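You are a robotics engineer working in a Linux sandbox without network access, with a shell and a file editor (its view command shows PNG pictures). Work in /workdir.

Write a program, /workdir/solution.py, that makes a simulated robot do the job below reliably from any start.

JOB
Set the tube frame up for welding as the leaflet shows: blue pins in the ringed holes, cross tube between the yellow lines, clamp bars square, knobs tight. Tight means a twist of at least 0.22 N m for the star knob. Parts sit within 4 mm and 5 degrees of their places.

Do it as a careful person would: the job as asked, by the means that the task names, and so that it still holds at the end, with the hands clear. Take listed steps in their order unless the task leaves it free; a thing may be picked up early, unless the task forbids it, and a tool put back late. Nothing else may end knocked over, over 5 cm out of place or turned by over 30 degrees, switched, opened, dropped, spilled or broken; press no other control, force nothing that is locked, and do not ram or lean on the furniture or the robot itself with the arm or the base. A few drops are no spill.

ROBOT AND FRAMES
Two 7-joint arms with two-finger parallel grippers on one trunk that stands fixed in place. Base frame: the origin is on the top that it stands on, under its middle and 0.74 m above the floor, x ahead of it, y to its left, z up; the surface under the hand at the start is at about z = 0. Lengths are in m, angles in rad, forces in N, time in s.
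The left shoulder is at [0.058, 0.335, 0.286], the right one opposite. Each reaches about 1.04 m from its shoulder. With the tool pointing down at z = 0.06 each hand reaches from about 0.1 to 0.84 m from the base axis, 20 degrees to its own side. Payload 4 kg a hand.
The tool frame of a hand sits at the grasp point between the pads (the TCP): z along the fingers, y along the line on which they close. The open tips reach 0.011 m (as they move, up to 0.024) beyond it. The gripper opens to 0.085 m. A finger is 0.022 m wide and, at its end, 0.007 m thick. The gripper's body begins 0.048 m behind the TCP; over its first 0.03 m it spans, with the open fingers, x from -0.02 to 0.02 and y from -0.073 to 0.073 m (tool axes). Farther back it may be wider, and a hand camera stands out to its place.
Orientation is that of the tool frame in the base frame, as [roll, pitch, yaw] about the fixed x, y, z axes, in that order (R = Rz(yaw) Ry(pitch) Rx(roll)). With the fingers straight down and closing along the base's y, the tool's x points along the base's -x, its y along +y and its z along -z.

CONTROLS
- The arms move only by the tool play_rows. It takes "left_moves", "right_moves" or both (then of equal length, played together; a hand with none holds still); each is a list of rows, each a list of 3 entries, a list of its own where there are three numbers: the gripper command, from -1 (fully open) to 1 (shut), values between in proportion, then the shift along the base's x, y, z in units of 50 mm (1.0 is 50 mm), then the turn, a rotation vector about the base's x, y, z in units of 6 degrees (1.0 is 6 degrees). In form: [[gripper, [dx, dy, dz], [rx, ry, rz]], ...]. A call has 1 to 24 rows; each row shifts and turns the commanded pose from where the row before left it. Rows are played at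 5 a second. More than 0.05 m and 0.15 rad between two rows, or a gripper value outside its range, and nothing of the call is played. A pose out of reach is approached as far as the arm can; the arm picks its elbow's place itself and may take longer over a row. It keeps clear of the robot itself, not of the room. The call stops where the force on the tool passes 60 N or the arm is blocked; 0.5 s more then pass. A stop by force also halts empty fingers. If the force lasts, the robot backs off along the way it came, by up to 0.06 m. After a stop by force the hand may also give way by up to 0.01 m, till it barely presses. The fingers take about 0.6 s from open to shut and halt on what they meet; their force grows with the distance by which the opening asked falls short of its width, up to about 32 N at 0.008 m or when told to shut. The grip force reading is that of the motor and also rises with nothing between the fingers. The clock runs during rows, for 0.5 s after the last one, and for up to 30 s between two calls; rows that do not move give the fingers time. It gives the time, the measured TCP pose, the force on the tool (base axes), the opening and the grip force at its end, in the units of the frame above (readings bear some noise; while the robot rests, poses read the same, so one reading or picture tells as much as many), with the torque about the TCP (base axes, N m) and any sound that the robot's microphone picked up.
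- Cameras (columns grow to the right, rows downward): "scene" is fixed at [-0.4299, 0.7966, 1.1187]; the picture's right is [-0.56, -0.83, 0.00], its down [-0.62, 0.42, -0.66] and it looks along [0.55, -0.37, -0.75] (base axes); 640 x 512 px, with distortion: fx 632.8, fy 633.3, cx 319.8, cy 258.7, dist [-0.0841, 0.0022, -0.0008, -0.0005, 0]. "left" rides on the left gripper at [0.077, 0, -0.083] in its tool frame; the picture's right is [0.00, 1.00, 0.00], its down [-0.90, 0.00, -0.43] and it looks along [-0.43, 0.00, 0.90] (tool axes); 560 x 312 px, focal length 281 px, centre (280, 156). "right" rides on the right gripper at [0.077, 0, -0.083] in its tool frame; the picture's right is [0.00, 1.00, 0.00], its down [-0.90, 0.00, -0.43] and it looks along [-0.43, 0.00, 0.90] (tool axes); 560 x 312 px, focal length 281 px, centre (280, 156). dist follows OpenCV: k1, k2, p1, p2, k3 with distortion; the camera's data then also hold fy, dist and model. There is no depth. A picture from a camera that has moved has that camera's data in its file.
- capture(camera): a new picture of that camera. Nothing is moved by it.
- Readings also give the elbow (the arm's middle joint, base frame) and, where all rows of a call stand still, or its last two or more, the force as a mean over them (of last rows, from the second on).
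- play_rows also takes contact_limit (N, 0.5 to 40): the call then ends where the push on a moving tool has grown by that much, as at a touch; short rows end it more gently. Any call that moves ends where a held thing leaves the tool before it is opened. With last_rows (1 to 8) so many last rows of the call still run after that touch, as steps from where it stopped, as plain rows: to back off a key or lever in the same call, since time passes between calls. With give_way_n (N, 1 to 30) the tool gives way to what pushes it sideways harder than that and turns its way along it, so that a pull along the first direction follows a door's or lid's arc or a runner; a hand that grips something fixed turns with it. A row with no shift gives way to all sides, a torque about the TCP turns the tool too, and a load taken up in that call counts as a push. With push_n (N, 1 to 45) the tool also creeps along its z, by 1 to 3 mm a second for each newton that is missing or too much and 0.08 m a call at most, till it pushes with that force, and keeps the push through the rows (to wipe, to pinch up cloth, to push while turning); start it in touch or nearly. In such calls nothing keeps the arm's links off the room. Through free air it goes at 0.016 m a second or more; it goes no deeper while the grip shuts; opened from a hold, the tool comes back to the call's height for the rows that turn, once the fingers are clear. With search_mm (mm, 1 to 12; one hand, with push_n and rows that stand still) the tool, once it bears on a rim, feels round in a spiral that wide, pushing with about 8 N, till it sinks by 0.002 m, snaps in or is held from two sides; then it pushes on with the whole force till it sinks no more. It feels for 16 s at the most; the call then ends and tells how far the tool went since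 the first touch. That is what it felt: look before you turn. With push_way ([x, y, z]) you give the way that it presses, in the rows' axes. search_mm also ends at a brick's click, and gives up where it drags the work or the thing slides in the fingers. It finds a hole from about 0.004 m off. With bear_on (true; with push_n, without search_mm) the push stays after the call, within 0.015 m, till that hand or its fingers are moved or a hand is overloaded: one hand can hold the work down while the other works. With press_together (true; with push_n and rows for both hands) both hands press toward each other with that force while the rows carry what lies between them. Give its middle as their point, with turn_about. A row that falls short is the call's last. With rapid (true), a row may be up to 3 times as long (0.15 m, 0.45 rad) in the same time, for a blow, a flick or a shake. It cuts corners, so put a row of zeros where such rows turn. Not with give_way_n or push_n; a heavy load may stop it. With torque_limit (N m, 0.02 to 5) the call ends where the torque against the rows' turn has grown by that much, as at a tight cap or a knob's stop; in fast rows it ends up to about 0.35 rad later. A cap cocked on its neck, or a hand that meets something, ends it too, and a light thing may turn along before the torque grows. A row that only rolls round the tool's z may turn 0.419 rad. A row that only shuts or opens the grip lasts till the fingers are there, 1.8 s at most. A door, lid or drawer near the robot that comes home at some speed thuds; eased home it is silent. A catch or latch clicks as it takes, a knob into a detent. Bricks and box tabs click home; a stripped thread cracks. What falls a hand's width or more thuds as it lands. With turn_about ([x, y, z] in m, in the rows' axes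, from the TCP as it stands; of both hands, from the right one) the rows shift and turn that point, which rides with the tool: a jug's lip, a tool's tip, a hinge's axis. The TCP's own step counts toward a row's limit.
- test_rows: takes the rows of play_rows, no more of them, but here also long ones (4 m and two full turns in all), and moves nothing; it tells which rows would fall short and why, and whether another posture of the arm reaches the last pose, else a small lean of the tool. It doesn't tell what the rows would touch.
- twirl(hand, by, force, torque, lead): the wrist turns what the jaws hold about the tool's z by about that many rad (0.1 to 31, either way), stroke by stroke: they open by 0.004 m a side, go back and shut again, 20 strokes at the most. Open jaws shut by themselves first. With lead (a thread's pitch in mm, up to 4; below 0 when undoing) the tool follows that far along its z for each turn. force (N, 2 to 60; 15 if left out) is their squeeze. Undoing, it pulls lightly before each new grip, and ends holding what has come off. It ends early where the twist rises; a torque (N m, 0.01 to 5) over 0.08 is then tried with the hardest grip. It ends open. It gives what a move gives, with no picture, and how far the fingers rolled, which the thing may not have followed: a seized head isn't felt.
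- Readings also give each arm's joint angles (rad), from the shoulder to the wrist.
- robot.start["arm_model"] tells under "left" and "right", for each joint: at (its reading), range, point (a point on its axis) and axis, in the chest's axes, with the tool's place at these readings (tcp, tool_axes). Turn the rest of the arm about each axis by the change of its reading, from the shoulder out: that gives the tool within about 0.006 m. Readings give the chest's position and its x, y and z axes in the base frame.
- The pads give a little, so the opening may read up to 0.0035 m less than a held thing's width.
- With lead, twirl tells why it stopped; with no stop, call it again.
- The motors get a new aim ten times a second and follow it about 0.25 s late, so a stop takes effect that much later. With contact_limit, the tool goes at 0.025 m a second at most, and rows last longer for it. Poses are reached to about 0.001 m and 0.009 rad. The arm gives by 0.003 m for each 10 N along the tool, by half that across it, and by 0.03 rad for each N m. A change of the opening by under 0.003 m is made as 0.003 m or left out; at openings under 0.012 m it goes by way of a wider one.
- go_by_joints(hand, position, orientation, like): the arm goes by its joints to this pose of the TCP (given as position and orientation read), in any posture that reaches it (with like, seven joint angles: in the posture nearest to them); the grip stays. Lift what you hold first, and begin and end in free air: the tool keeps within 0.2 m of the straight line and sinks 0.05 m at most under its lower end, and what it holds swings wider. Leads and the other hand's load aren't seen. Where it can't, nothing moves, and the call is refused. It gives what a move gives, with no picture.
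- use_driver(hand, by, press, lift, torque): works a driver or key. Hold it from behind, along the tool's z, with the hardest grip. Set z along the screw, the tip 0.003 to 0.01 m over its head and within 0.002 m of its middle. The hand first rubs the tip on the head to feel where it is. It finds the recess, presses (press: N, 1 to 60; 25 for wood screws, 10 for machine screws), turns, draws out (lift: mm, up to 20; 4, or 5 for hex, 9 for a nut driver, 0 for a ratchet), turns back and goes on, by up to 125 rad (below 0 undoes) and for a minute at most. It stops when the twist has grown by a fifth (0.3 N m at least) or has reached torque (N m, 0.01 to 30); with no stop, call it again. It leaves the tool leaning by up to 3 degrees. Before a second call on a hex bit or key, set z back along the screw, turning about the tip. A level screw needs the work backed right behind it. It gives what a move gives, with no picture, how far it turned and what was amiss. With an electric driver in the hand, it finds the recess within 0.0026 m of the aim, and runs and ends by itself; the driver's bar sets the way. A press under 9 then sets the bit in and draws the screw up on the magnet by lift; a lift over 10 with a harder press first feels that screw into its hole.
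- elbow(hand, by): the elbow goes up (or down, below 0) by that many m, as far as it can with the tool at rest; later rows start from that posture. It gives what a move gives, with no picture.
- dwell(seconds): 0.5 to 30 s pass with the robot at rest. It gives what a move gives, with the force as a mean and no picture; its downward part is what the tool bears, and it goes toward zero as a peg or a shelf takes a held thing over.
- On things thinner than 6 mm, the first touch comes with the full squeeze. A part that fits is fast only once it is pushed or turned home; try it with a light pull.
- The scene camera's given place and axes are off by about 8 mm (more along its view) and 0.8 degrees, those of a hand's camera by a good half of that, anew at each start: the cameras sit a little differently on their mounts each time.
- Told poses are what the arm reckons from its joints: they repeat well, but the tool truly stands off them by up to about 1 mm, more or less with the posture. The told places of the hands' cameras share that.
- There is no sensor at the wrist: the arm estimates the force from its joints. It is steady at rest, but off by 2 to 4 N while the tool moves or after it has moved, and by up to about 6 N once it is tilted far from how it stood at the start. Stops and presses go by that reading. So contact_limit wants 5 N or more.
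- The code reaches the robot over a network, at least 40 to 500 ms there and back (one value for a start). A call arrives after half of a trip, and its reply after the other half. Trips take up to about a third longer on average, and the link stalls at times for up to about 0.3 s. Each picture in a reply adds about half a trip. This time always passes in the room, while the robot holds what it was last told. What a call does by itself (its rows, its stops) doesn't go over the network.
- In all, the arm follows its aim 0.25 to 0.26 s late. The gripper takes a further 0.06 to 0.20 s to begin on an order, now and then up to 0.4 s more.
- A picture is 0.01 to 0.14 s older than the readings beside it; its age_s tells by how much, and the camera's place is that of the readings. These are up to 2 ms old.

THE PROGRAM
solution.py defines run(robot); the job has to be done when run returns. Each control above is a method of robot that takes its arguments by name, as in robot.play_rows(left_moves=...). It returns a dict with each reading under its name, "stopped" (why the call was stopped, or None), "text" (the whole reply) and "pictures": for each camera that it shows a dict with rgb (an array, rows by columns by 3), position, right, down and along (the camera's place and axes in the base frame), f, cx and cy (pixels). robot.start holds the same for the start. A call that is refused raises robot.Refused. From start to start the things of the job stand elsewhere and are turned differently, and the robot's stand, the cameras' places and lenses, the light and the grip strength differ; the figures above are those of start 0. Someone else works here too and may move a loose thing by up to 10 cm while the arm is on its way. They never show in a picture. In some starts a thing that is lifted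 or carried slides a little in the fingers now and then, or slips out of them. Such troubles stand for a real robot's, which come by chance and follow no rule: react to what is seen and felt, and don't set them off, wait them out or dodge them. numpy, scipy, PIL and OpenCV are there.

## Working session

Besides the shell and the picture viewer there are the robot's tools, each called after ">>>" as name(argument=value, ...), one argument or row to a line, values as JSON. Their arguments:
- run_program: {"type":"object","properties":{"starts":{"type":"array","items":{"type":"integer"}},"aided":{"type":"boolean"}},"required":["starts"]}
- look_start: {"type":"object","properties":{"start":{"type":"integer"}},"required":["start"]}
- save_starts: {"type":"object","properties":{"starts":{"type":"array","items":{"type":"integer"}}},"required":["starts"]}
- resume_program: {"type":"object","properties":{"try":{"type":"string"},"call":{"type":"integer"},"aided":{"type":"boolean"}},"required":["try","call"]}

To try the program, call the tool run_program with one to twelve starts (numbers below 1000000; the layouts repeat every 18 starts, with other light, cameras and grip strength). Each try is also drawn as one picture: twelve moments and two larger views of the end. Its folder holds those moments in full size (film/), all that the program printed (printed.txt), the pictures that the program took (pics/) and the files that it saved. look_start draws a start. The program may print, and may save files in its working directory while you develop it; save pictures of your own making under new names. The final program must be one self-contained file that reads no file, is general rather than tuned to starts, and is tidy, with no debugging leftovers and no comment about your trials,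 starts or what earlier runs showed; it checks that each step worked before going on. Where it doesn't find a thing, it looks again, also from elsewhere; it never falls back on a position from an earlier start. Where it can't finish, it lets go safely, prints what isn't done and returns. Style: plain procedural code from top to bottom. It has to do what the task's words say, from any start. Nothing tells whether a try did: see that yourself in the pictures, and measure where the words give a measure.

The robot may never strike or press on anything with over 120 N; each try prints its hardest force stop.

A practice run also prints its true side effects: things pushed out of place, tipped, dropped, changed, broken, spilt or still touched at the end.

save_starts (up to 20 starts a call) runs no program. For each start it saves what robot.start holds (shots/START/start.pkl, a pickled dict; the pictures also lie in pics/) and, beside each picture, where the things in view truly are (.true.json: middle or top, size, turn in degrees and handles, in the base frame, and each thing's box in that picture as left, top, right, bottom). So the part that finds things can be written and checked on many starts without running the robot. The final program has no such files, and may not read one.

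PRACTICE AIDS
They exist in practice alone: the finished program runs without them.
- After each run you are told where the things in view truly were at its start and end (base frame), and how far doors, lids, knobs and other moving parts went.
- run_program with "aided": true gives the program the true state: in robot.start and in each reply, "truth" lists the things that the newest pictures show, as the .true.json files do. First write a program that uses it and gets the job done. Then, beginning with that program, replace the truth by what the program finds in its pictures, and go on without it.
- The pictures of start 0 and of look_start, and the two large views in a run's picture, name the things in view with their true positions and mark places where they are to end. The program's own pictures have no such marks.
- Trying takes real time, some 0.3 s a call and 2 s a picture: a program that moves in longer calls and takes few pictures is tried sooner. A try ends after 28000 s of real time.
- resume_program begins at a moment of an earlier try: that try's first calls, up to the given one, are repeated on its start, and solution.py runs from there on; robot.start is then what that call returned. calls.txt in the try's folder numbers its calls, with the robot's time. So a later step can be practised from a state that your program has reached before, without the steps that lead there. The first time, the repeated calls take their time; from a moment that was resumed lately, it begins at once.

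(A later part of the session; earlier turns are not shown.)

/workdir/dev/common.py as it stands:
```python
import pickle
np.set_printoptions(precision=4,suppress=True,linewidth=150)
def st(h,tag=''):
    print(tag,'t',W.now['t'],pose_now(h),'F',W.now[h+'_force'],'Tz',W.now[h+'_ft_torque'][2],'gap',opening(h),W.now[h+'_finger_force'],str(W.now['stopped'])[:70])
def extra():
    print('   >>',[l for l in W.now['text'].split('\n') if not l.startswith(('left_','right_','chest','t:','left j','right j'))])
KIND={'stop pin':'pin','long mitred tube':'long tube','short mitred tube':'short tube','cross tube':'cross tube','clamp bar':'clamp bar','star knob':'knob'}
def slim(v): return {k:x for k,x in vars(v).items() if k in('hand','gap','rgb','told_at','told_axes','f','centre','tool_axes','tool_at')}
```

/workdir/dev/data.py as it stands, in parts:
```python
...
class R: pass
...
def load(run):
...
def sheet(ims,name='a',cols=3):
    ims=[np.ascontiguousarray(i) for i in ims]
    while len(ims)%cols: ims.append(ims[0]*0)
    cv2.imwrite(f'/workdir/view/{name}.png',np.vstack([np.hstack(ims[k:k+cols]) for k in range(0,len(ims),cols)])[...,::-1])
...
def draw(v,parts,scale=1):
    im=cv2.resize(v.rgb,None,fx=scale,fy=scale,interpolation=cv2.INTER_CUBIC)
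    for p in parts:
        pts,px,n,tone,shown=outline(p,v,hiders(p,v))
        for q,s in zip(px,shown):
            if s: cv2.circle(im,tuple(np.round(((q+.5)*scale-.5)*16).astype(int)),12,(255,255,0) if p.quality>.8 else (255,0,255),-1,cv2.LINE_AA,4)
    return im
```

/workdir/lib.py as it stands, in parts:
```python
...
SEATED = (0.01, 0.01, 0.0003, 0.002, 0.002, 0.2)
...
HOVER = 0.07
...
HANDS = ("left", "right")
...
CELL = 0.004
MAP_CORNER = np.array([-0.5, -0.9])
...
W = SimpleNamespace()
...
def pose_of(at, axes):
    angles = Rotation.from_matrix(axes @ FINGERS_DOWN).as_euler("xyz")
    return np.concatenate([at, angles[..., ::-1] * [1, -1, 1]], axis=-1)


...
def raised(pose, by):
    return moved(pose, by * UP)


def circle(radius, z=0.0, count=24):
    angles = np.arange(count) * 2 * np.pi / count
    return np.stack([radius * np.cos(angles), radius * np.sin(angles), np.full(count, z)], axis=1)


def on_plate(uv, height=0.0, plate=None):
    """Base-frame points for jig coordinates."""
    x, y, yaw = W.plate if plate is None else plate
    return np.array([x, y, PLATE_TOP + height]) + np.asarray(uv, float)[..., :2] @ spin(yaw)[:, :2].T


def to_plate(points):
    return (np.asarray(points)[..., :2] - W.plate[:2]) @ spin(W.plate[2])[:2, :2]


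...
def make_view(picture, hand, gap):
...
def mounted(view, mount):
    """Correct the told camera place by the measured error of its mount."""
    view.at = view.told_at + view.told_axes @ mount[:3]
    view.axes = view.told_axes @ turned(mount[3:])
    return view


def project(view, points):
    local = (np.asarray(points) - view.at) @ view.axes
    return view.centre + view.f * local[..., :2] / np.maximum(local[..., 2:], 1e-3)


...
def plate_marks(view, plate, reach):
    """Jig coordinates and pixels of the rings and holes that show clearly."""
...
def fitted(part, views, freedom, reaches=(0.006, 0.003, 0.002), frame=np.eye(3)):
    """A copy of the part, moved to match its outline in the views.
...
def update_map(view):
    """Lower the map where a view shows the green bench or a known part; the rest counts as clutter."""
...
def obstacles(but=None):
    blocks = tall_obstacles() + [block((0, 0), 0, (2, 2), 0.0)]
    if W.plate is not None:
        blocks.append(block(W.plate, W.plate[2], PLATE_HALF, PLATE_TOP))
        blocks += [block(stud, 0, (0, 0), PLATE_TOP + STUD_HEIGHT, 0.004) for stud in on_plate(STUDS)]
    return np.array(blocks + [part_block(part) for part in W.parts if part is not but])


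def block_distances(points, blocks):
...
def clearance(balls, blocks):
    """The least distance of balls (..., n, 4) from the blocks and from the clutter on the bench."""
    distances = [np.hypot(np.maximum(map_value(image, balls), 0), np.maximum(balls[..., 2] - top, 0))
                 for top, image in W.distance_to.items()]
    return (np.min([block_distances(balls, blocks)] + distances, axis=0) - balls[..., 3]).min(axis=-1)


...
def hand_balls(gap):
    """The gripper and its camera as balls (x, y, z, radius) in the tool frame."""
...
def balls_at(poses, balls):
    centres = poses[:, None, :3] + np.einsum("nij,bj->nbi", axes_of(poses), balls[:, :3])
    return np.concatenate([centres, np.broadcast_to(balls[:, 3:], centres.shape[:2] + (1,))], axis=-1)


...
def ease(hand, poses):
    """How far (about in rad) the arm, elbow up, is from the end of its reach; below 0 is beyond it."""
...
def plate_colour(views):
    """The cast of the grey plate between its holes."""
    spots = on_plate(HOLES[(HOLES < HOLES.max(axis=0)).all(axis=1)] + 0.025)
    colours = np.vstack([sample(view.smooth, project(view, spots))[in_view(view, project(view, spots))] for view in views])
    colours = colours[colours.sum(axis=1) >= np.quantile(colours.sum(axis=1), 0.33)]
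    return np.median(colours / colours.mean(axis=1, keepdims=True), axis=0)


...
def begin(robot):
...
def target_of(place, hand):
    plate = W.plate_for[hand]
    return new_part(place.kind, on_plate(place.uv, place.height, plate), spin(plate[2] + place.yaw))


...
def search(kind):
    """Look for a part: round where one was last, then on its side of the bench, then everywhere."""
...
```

```bash
cd /workdir; grep -v "^ *$" runs/013_start4/printed.txt | cut -c1-300
```

```text
[0 0s p0] start [ 2.121 -0.737  1.328  1.674  0.714  1.656  2.342] nat [-0.01  0.15  0.    1.64  0.    1.35 -3.13] [ 0.4283  0.334   0.3232  0.0006 -0.001  -0.0006] None
   >> ['left hand out of reach, approached as far as the arm can: row 1']
[1 2s p0] elbow [ 2.236 -0.222  2.107  1.67   0.194  1.36   2.981] nat [-0.01  0.15  0.    1.64  0.    1.35 -3.13] [ 0.4284  0.3336  0.3234  0.0006 -0.001  -0.0016] None
   >> []
[2 20s p0] gbj [ 0.368  0.143  0.447  1.662 -0.063  1.347 -3.054] nat [-0.01  0.14  0.    1.65  0.    1.35 -3.13] [0.4279 0.3336 0.3237 0.0016 0.003  0.0006] None
   >> []
[3 26s p0] gbj [-1.105  0.342 -0.002  1.398 -0.002  1.403 -1.497] nat [-1.1   0.34  0.    1.4   0.    1.4  -1.5 ] [ 0.2638  0.7316  0.3196 -0.5386  0.002  -0.0036] None
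[3 26s p0] start [ 0.778  0.312  0.005  1.36  -0.002  1.47   2.368] nat [0.78 0.31 0.   1.36 0.   1.47 2.36] [ 0.3754 -0.0199  0.3451  0.0004 -0.     -0.0006] None
[4 28s p0] travel [ 0.836  0.574 -0.096  1.611  0.061  0.96   2.553] nat [0.9  0.57 0.   1.61 0.   0.96 2.6 ] [ 0.3601  0.05    0.1504  0.3636 -0.002   0.0016] None
   >> ['right hand out of reach, approached as far as the arm can: row 1']
[5 29s p0] elbow [ 0.836  0.572 -0.096  1.611  0.061  0.958  2.553] nat [0.9  0.57 0.   1.61 0.   0.96 2.6 ] [ 0.36    0.05    0.1503  0.3636 -0.      0.0036] None
[7 35s p0] travel [ 1.192  0.595  0.466  1.623 -0.314  0.998  0.778] nat [0.9  0.57 0.   1.61 0.   0.96 0.51] [ 0.3598  0.05    0.1503 -1.7386 -0.002  -0.0086] None
   >> ['right hand out of reach, approached as far as the arm can: row 1']
[8 36s p0] elbow [ 1.091  0.578  0.302  1.618 -0.208  0.979  0.686] nat [0.9  0.57 0.   1.61 0.   0.96 0.5 ] [ 0.3601  0.0501  0.1506 -1.7386 -0.002  -0.0066] None
[10 43s p0] travel [ 1.456  0.71   0.927  1.637 -0.621  1.115 -1.457] nat [ 0.9   0.57  0.    1.61  0.    0.96 -2.  ] [0.3604 0.0495 0.1503 2.0416 0.001  0.0004] None
   >> ['right hand out of reach, approached as far as the arm can: row 1']
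[11 45s p0] elbow [ 1.124  0.579  0.353  1.623 -0.232  0.979 -1.792] nat [ 0.9   0.57  0.    1.61  0.    0.96 -2.  ] [0.3607 0.0497 0.1505 2.0436 0.001  0.0004] None
[13 55s p0] travel [ 0.476  0.684 -0.703  1.595  0.496  1.047  1.578] nat [0.91 0.57 0.   1.61 0.   0.96 1.99] [ 0.3596  0.05    0.1504 -0.2406  0.005  -0.0016] None
   >> ['right hand out of reach, approached as far as the arm can: row 1']
[14 57s p0] elbow [ 0.827  0.574 -0.117  1.613  0.084  0.958  1.927] nat [0.91 0.57 0.   1.62 0.   0.96 2.  ] [ 0.3596  0.0497  0.1501 -0.2406  0.005   0.0006] None
[16 67s p0] travel [ 1.45   0.709  0.916  1.63  -0.609  1.115 -1.466] nat [ 0.9   0.57  0.    1.61  0.    0.96 -2.  ] [ 0.3609  0.0507  0.1504  2.0486 -0.003   0.0016] None
   >> []
[17 70s p0] gbj [ 0.911  0.571  0.016  1.609 -0.005  0.962 -1.99 ] nat [ 0.9   0.57  0.    1.61  0.    0.96 -2.  ] [ 0.361   0.0507  0.1502  2.0476 -0.004  -0.0016] None
[19 79s p0] travel [ 0.826  0.897 -0.602  1.258  0.717  1.597  0.398] nat [1.12 0.81 0.   1.27 0.   1.06 0.78] [ 0.36    0.0504  0.1501 -1.2376  0.502  -0.0006] None
   >> ['right hand out of reach, approached as far as the arm can: row 1']
[20 80s p0] elbow [ 1.068  0.813 -0.098  1.272  0.41   1.454  0.623] nat [1.12 0.81 0.   1.27 0.   1.06 0.78] [ 0.3597  0.0503  0.1502 -1.2396  0.501  -0.0004] None
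   >> []
[21 82s p0] gbj [1.194 0.808 0.141 1.279 0.264 1.414 0.738] nat [1.12 0.81 0.   1.27 0.   1.06 0.78] [ 0.3598  0.0505  0.1502 -1.2396  0.501  -0.0004] None
[23 89s p0] travel [ 1.398 -0.089  0.349  1.969  0.03   1.253 -1.539] nat [ 1.02 -0.07  0.    1.96  0.    1.26 -1.5 ] [ 0.2    -0.1007  0.2986  2.6616  0.002  -0.0036] None
   >> ['right hand out of reach, approached as far as the arm can: row 1']
[24 90s p0] elbow [ 1.398 -0.087  0.349  1.969  0.03   1.255 -1.539] nat [ 1.02 -0.07  0.    1.96  0.    1.26 -1.5 ] [ 0.2    -0.1005  0.2986  2.6636  0.002  -0.0026] None
   >> []
[25 91s p0] gbj [ 1.098 -0.075  0.075  1.96   0.005  1.255 -1.503] nat [ 1.02 -0.07  0.    1.96  0.    1.26 -1.5 ] [ 0.2001 -0.1005  0.2986  2.6636  0.002  -0.0026] None
   >> []
[26 102s p0] gbj [ 0.737  0.201 -0.019  2.337  0.005  0.607  1.997] nat [0.76 0.2  0.   2.34 0.   0.6  2.  ] [ 0.2497 -0.1502  0.1299 -0.3856 -0.002  -0.0016] None
   >> []
[27 114s p0] gbj [ 0.911  0.6    0.016  1.634 -0.012  0.911 -1.983] nat [ 0.9   0.6   0.    1.63  0.    0.91 -2.  ] [ 0.3601  0.0504  0.1299  2.0486 -0.002   0.0036] None
[27 114s p0] END cpu 1
```

```bash
cd /workdir; cat runs/011_start19/pics/*_left.json | head -c 700; echo; cat > dev/off.py <<'EOF'
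import sys; sys.path.insert(0,'/workdir/dev')
from data import *
import json,re
def pics(run):
    fs=sorted(glob.glob(f'/workdir/runs/{run}/pics/*.png'),key=lambda f:(int(f.split('/')[-1].split('_')[0]),f))
    return [f for f in fs if not f.split('/')[-1].startswith('000')]
def vw(f,gap=0.032):
    j=json.load(open(f[:-4]+'.json')); j['rgb']=cv2.imread(f)[...,::-1].copy()
    return make_view(j,'left' if 'left' in f else 'right',gap)
def setup(run):
    r=R(); r.start=pickle.load(open('/workdir/shots/0/start.pkl','rb')); begin(r)
    fs=pics(run); txt=open(f'/workdir/runs/{run}/printed.txt').read()
    num=lambda s:np.array([float(x) for x in s.split()])
    for p,h,a,b in re.findall(r'p(\d+)\] calibrated (\w+) \[(.*?)\] \[(.*?)\]',txt):
        W.plate=W.plate_for[h]=num(a); W.mount[h]=num(b); p=int(p)
        W.white[h]=plate_colour([vw(f,.085) for f in fs[p-7:p]])
    m=re.search(r'survey leaflet \[(.*?)\]',txt); W.leaflet=num(m.group(1)) if m else None
    return [None]+fs
EOF
cat > dev/o1.py <<'EOF'
from off import *
fs=setup('011_start19'); W.parts=[target_of(p,'left') for p in W.places[:6]]
ims=[]
for k,pl in ((43,6),(44,6),(45,6),(47,6),(48,6),(51,7),(52,7),(53,7),(55,7),(56,7),(57,7),(60,7)):
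    v=vw(fs[k]); t=target_of(W.places[pl],'left'); p=fitted(t,[v],SEATED)
    print(k,np.round((p.at-t.at)@t.axes*1000,2),round(p.quality,2),round(p.shown,2),np.round((v.at-t.at)@t.axes,3))
    ims.append(draw(v,[p]))
sheet(ims)
EOF
cd dev; python3 o1.py
```

```text
{"position": [0.316, 0.5043, 0.4219], "right": [-0.0, 1.0, -0.0011], "down": [0.9036, 0.0005, 0.4283], "along": [0.4283, -0.001, -0.9036], "f": 281.0, "cx": 280.0, "cy": 156.0, "age_s": 0.025}{"position": [0.3238, 0.2121, 0.3635], "right": [0.889, 0.4577, -0.0029], "down": [0.4136, -0.8007, 0.4335], "along": [0.1961, -0.3866, -0.9011], "f": 281.0, "cx": 280.0, "cy": 156.0, "age_s": 0.029}{"position": [0.3146, 0.2987, 0.234], "right": [0.8117, 0.5841, -0.0044], "down": [0.5284, -0.731, 0.4317], "along": [0.249, -0.3528, -0.902], "f": 281.0, "cx": 280.0, "cy": 156.0, "age_s": 0.033}{"position": [0.3116, 0.1357, 0.2345], "right": [0.9922, 0.1251, -0.0006], "down": [0.1134, -0.8975, 0.4264], "al
43 [-1.63  0.06  0.  ] 1.0 0.6 [-0.081  0.001  0.165]
44 [-2.11 -0.41  0.12] 0.98 0.96 [-0.002  0.019  0.172]
45 [-1.7   0.09  0.  ] 1.0 0.62 [-0.082  0.001  0.165]
47 [ 0.48 -0.06  0.  ] 1.0 0.57 [-0.079  0.002  0.164]
48 [-0.39 -0.68  0.07] 1.0 0.96 [-0.004  0.019  0.173]
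51 [-0.   -0.16 -0.  ] 1.0 0.4 [0.06  0.001 0.179]
52 [-2.39 -0.53  0.04] 1.0 0.95 [ 0.004 -0.023  0.226]
53 [-3.18 -0.49  0.  ] 1.0 0.43 [ 0.032 -0.002  0.181]
55 [ 0.43  0.54 -0.  ] 1.0 0.43 [0.035 0.    0.18 ]
56 [ 1.26  0.28 -0.05] 1.0 0.77 [-0.031 -0.018  0.172]
57 [1.44 0.15 0.09] 1.0 0.94 [ 0.073 -0.023  0.225]
60 [-0.3   0.01  0.01] 1.0 0.63 [-0.122  0.     0.149]
```

View /workdir/view/a.png

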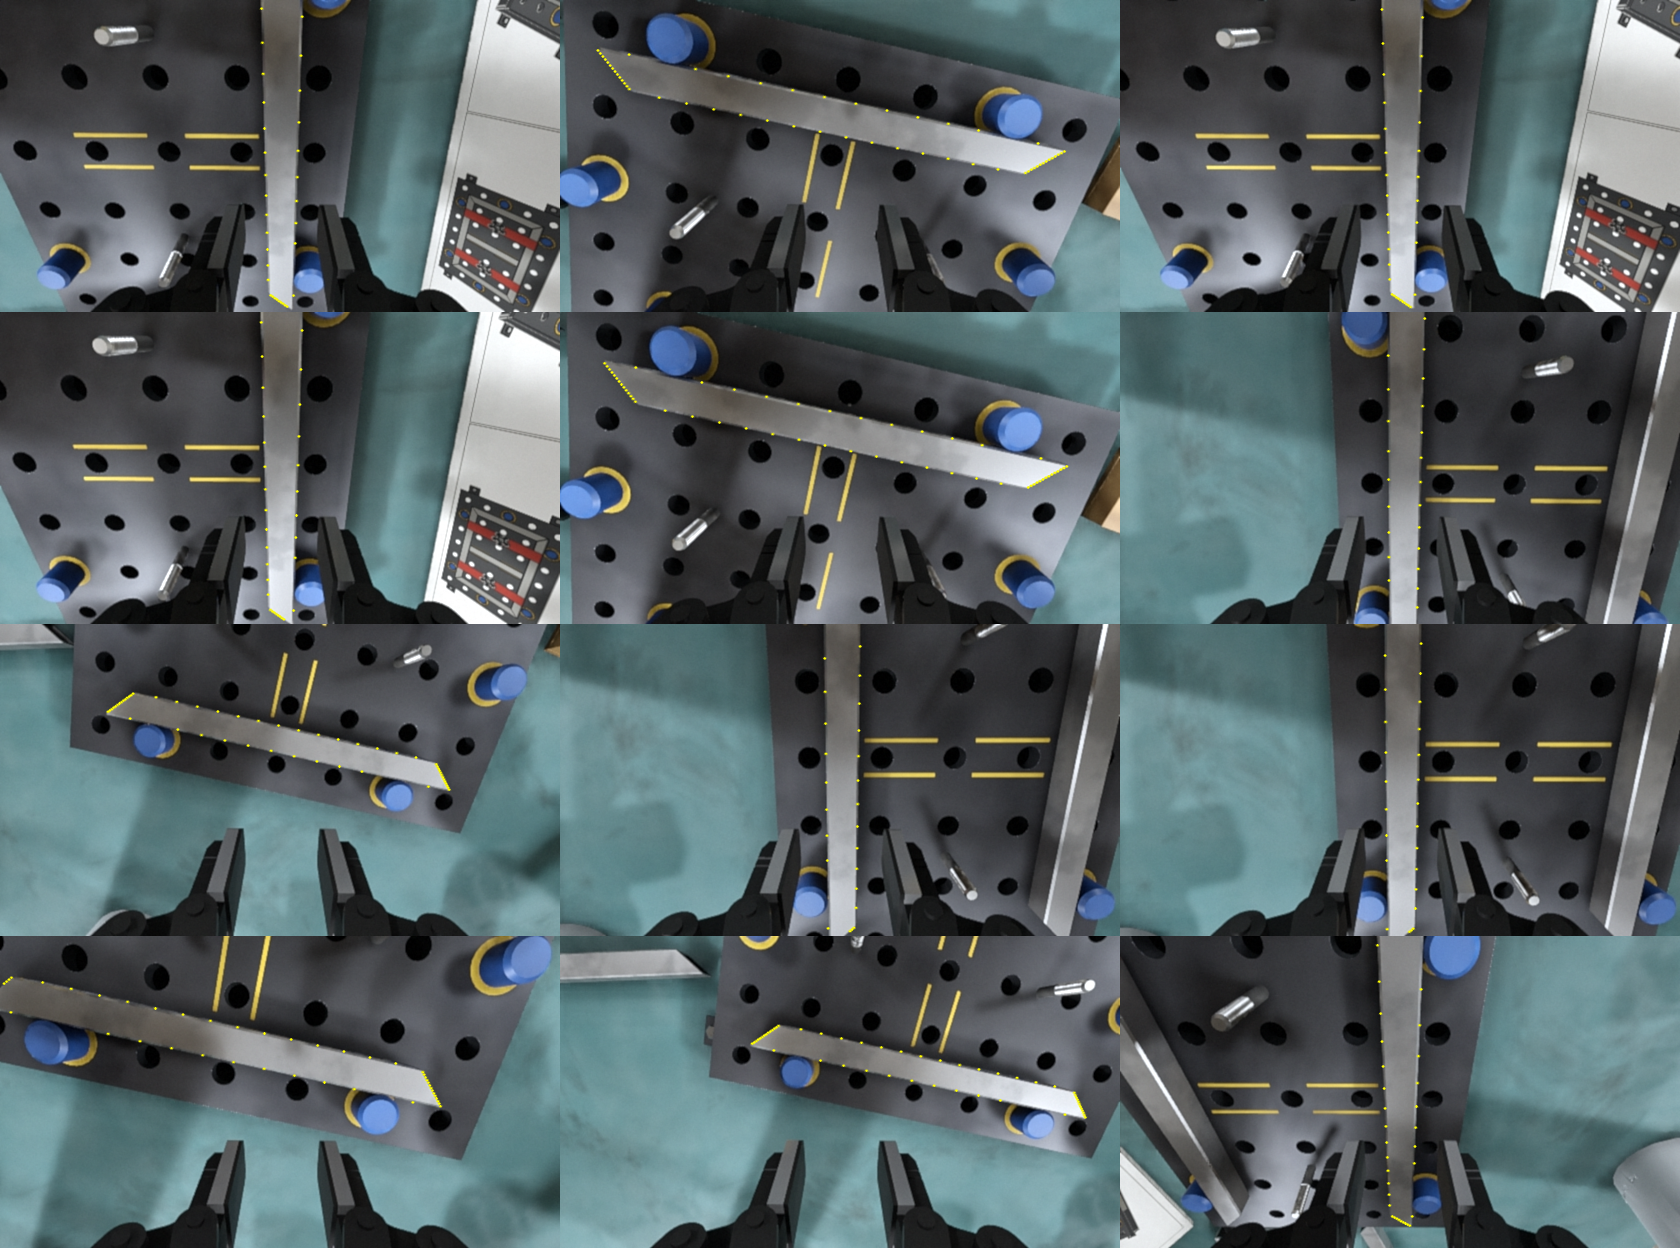

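```bash
cd /workdir; cat > dev/o1.py <<'EOF'
from off import *
fs=setup('011_start19'); W.parts=[target_of(p,'left') for p in W.places[:6]]
def registered(view):
    marks,pixels=plate_marks(view,W.plate,3)
    if len(marks)<6: return view,None
    base=W.mount[view.hand]
    f=lambda x: np.append((project(mounted(view,base+x),on_plate(marks))-pixels).ravel()/0.2,x/[.001,.001,.001,.002,.002,.002])
    x=least_squares(f,np.zeros(6),loss='soft_l1',x_scale=0.001).x
    return mounted(view,base+x),(len(marks),np.round(x*1000,1))
for k,pl in ((43,6),(44,6),(45,6),(47,6),(48,6),(51,7),(52,7),(53,7),(55,7),(56,7),(57,7),(60,7)):
    v=vw(fs[k]); t=target_of(W.places[pl],'left'); p=fitted(t,[v],SEATED)
    v,x=registered(v); q=fitted(t,[v],SEATED)
    print(k,np.round((p.at-t.at)@t.axes*1000,2),np.round((q.at-t.at)@t.axes*1000,2),x)
EOF
cd dev; python3 o1.py
```

```text
43 [-1.63  0.06  0.  ] [-1.95  0.2   0.  ] (16, array([ 0. ,  0.7, -0. ,  3.1,  0.6,  0.6]))
44 [-2.11 -0.41  0.12] [-2.41  0.14  0.12] (20, array([ 0.5,  0.1,  0.1,  3.5, -2.4, -1. ]))
45 [-1.7   0.09  0.  ] [-2.02  0.11  0.  ] (17, array([-0.1,  0.5, -0.1,  2.8,  0.9,  0.1]))
47 [ 0.48 -0.06  0.  ] [-0.07 -0.27  0.  ] (16, array([-0.3,  0.5, -0.1,  3.3,  0.5, -0. ]))
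48 [-0.39 -0.68  0.07] [-0.54 -0.42  0.1 ] (21, array([ 0.6,  0.3, -0.2,  3.2, -2.2, -1. ]))
51 [-0.   -0.16 -0.  ] [-0.   -0.26 -0.  ] (13, array([0.1, 0.5, 0. , 1.1, 0.3, 0.3]))
52 [-2.39 -0.53  0.04] [-2.31 -0.85  0.05] (14, array([ 0.5,  0. , -0.2,  1.1, -1.8, -0.8]))
53 [-3.18 -0.49  0.  ] [-2.99 -0.39  0.  ] (12, array([-0.1,  0.3,  0. ,  1.6,  0.2, -0. ]))
55 [ 0.43  0.54 -0.  ] [ 0.39  0.46 -0.  ] (13, array([0. , 0.6, 0. , 2.1, 0.5, 0.3]))
56 [ 1.26  0.28 -0.05] [ 1.18 -0.07 -0.02] (9, array([ 0.8,  0.1, -0.2,  1.2, -2.4, -0.6]))
57 [1.44 0.15 0.09] [ 1.27 -0.15  0.07] (14, array([ 0.6, -0.1,  0.1,  1.3, -1.6, -0.1]))
60 [-0.3   0.01  0.01] [0.04 0.25 0.01] (12, array([ 0.1, -0.2, -0.6, -0.2,  0.7, -1.4]))
```

```bash
cd /workdir/dev; cat > p2.py <<'EOF'
from data import *
np.set_printoptions(precision=3,suppress=True)
o,t=load('010_start18'); W.parts=[p for p in t if p.kind=='cross tube']; W.active='left'
W.parts=t
for h in HANDS:
    for v in sum(o[h],[]): update_map(v)
W.parts=[p for p in t if p.kind=='cross tube']; p=W.parts[0]
print(W.leaflet, p.at, to_plate(p.at))
import json
print([x for f in glob.glob('/workdir/shots/0/pics/*true.json') for x in json.load(open(f))['things'] if x['name']=='leaflet'])
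g=W.grips['cross tube']
for h in HANDS:
  for k in range(len(g.cost)):
    pose=pose_of(p.at+p.axes@g.at[k],p.axes@g.axes[k])[None]
    b=balls_at(pose,hand_balls(0.036)); b2=balls_at(raised(pose,HOVER),hand_balls(.036))
    if h=='left': print(h,pose[0],'ease %.2f %.2f'%(ease(h,pose)[0],ease(h,raised(pose,HOVER))[0]),'leaf %.3f %.3f'%((block_distances(b,W.leaflet[None])-b[...,3]).min(),(block_distances(b2,W.leaflet[None])-b2[...,3]).min()),'all %.3f'%clearance(b,obstacles(p))[0])
im=(W.heights*4000).astype(np.uint8); im=cv2.cvtColor(im,cv2.COLOR_GRAY2RGB)
c=((p.at[:2]-MAP_CORNER)/CELL).astype(int); cv2.circle(im,tuple(c),3,(255,0,0),-1)
sheet([cv2.resize(im,(560,624)),np.vstack([o['left'][1][0].rgb,o['left'][1][1].rgb])],cols=2)
EOF
python3 p2.py
```

```text
[ 0.577  0.333 -1.365  0.21   0.097  0.167  0.     1.732] [0.41  0.486 0.01 ] [-0.284  0.144]
[]
left [ 0.411  0.477  0.03   1.658 -0.55   0.   ] ease 0.26 0.36 leaf 0.004 0.039 all -0.014
left [ 0.409  0.497  0.03   1.658 -0.55   0.   ] ease 0.27 0.36 leaf 0.004 0.038 all -0.012
left [ 0.407  0.517  0.03   1.658 -0.55   0.   ] ease 0.27 0.35 leaf 0.009 0.042 all -0.001
left [ 0.411  0.474  0.03   1.658 -0.4   -0.   ] ease 0.37 0.48 leaf 0.007 0.042 all -0.013
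left [ 0.409  0.494  0.03   1.658 -0.4   -0.   ] ease 0.36 0.46 leaf 0.005 0.040 all -0.012
left [ 0.408  0.514  0.03   1.658 -0.4   -0.   ] ease 0.36 0.45 leaf 0.008 0.041 all -0.006
left [ 0.411  0.47   0.029  1.658 -0.2   -0.   ] ease 0.32 0.51 leaf 0.010 0.045 all -0.011
left [ 0.41   0.49   0.029  1.658 -0.2   -0.   ] ease 0.34 0.53 leaf 0.008 0.043 all -0.013
left [ 0.408  0.509  0.029  1.658 -0.2   -0.   ] ease 0.37 0.56 leaf 0.006 0.041 all -0.011
left [ 0.412  0.466  0.028  1.658 -0.     0.   ] ease 0.17 0.38 leaf 0.012 0.047 all -0.011
left [ 0.41   0.486  0.028  1.658 -0.     0.   ] ease 0.18 0.39 leaf 0.010 0.045 all -0.014
left [ 0.408  0.506  0.028  1.658 -0.     0.   ] ease 0.20 0.40 leaf 0.008 0.043 all -0.012
left [0.412 0.463 0.029 1.658 0.2   0.   ] ease 0.15 0.36 leaf 0.014 0.049 all -0.008
left [0.41  0.482 0.029 1.658 0.2   0.   ] ease 0.15 0.35 leaf 0.011 0.046 all -0.011
left [0.409 0.502 0.029 1.658 0.2   0.   ] ease 0.15 0.34 leaf 0.009 0.044 all -0.013
left [0.412 0.458 0.03  1.658 0.4   0.   ] ease 0.27 0.43 leaf 0.014 0.049 all -0.009
left [0.411 0.478 0.03  1.658 0.4   0.   ] ease 0.26 0.41 leaf 0.012 0.047 all -0.011
left [0.409 0.498 0.03  1.658 0.4   0.   ] ease 0.24 0.39 leaf 0.010 0.045 all -0.013
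left [0.413 0.455 0.03  1.658 0.55  0.   ] ease 0.40 0.53 leaf 0.013 0.048 all -0.008
left [0.411 0.475 0.03  1.658 0.55  0.   ] ease 0.39 0.51 leaf 0.011 0.046 all -0.010
left [0.409 0.495 0.03  1.658 0.55  0.   ] ease 0.37 0.48 leaf 0.009 0.044 all -0.013
left [ 0.413  0.455  0.03  -1.484 -0.55   0.   ] ease 0.23 0.48 leaf 0.013 0.048 all -0.008
left [ 0.411  0.475  0.03  -1.484 -0.55   0.   ] ease 0.23 0.50 leaf 0.011 0.046 all -0.010
left [ 0.409  0.495  0.03  -1.484 -0.55   0.   ] ease 0.23 0.48 leaf 0.009 0.044 all -0.013
left [ 0.412  0.458  0.03  -1.484 -0.4   -0.   ] ease 0.27 0.43 leaf 0.014 0.049 all -0.009
left [ 0.411  0.478  0.03  -1.484 -0.4   -0.   ] ease 0.26 0.41 leaf 0.012 0.047 all -0.011
left [ 0.409  0.498  0.03  -1.484 -0.4   -0.   ] ease 0.24 0.39 leaf 0.010 0.045 all -0.013
left [ 0.412  0.463  0.029 -1.484 -0.2    0.   ] ease 0.15 0.36 leaf 0.014 0.049 all -0.008
left [ 0.41   0.482  0.029 -1.484 -0.2    0.   ] ease 0.15 0.35 leaf 0.011 0.046 all -0.011
left [ 0.409  0.502  0.029 -1.484 -0.2    0.   ] ease 0.15 0.34 leaf 0.009 0.044 all -0.013
left [ 0.412  0.466  0.028 -1.484 -0.     0.   ] ease 0.17 0.38 leaf 0.012 0.047 all -0.011
left [ 0.41   0.486  0.028 -1.484 -0.     0.   ] ease 0.18 0.39 leaf 0.010 0.045 all -0.014
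left [ 0.408  0.506  0.028 -1.484 -0.     0.   ] ease 0.20 0.40 leaf 0.008 0.043 all -0.012
left [ 0.411  0.47   0.029 -1.484  0.2    0.   ] ease 0.32 0.51 leaf 0.010 0.045 all -0.011
left [ 0.41   0.49   0.029 -1.484  0.2    0.   ] ease 0.34 0.53 leaf 0.008 0.043 all -0.013
left [ 0.408  0.509  0.029 -1.484  0.2    0.   ] ease 0.37 0.56 leaf 0.006 0.041 all -0.011
left [ 0.411  0.474  0.03  -1.484  0.4    0.   ] ease 0.52 0.68 leaf 0.007 0.042 all -0.013
left [ 0.409  0.494  0.03  -1.484  0.4    0.   ] ease 0.55 0.71 leaf 0.005 0.040 all -0.012
left [ 0.408  0.514  0.03  -1.484  0.4    0.   ] ease 0.58 0.74 leaf 0.008 0.041 all -0.006
left [ 0.411  0.477  0.03  -1.484  0.55   0.   ] ease 0.67 0.82 leaf 0.004 0.039 all -0.014
left [ 0.409  0.497  0.03  -1.484  0.55   0.   ] ease 0.71 0.85 leaf 0.004 0.038 all -0.012
left [ 0.407  0.517  0.03  -1.484  0.55   0.   ] ease 0.74 0.84 leaf 0.009 0.042 all -0.001
```

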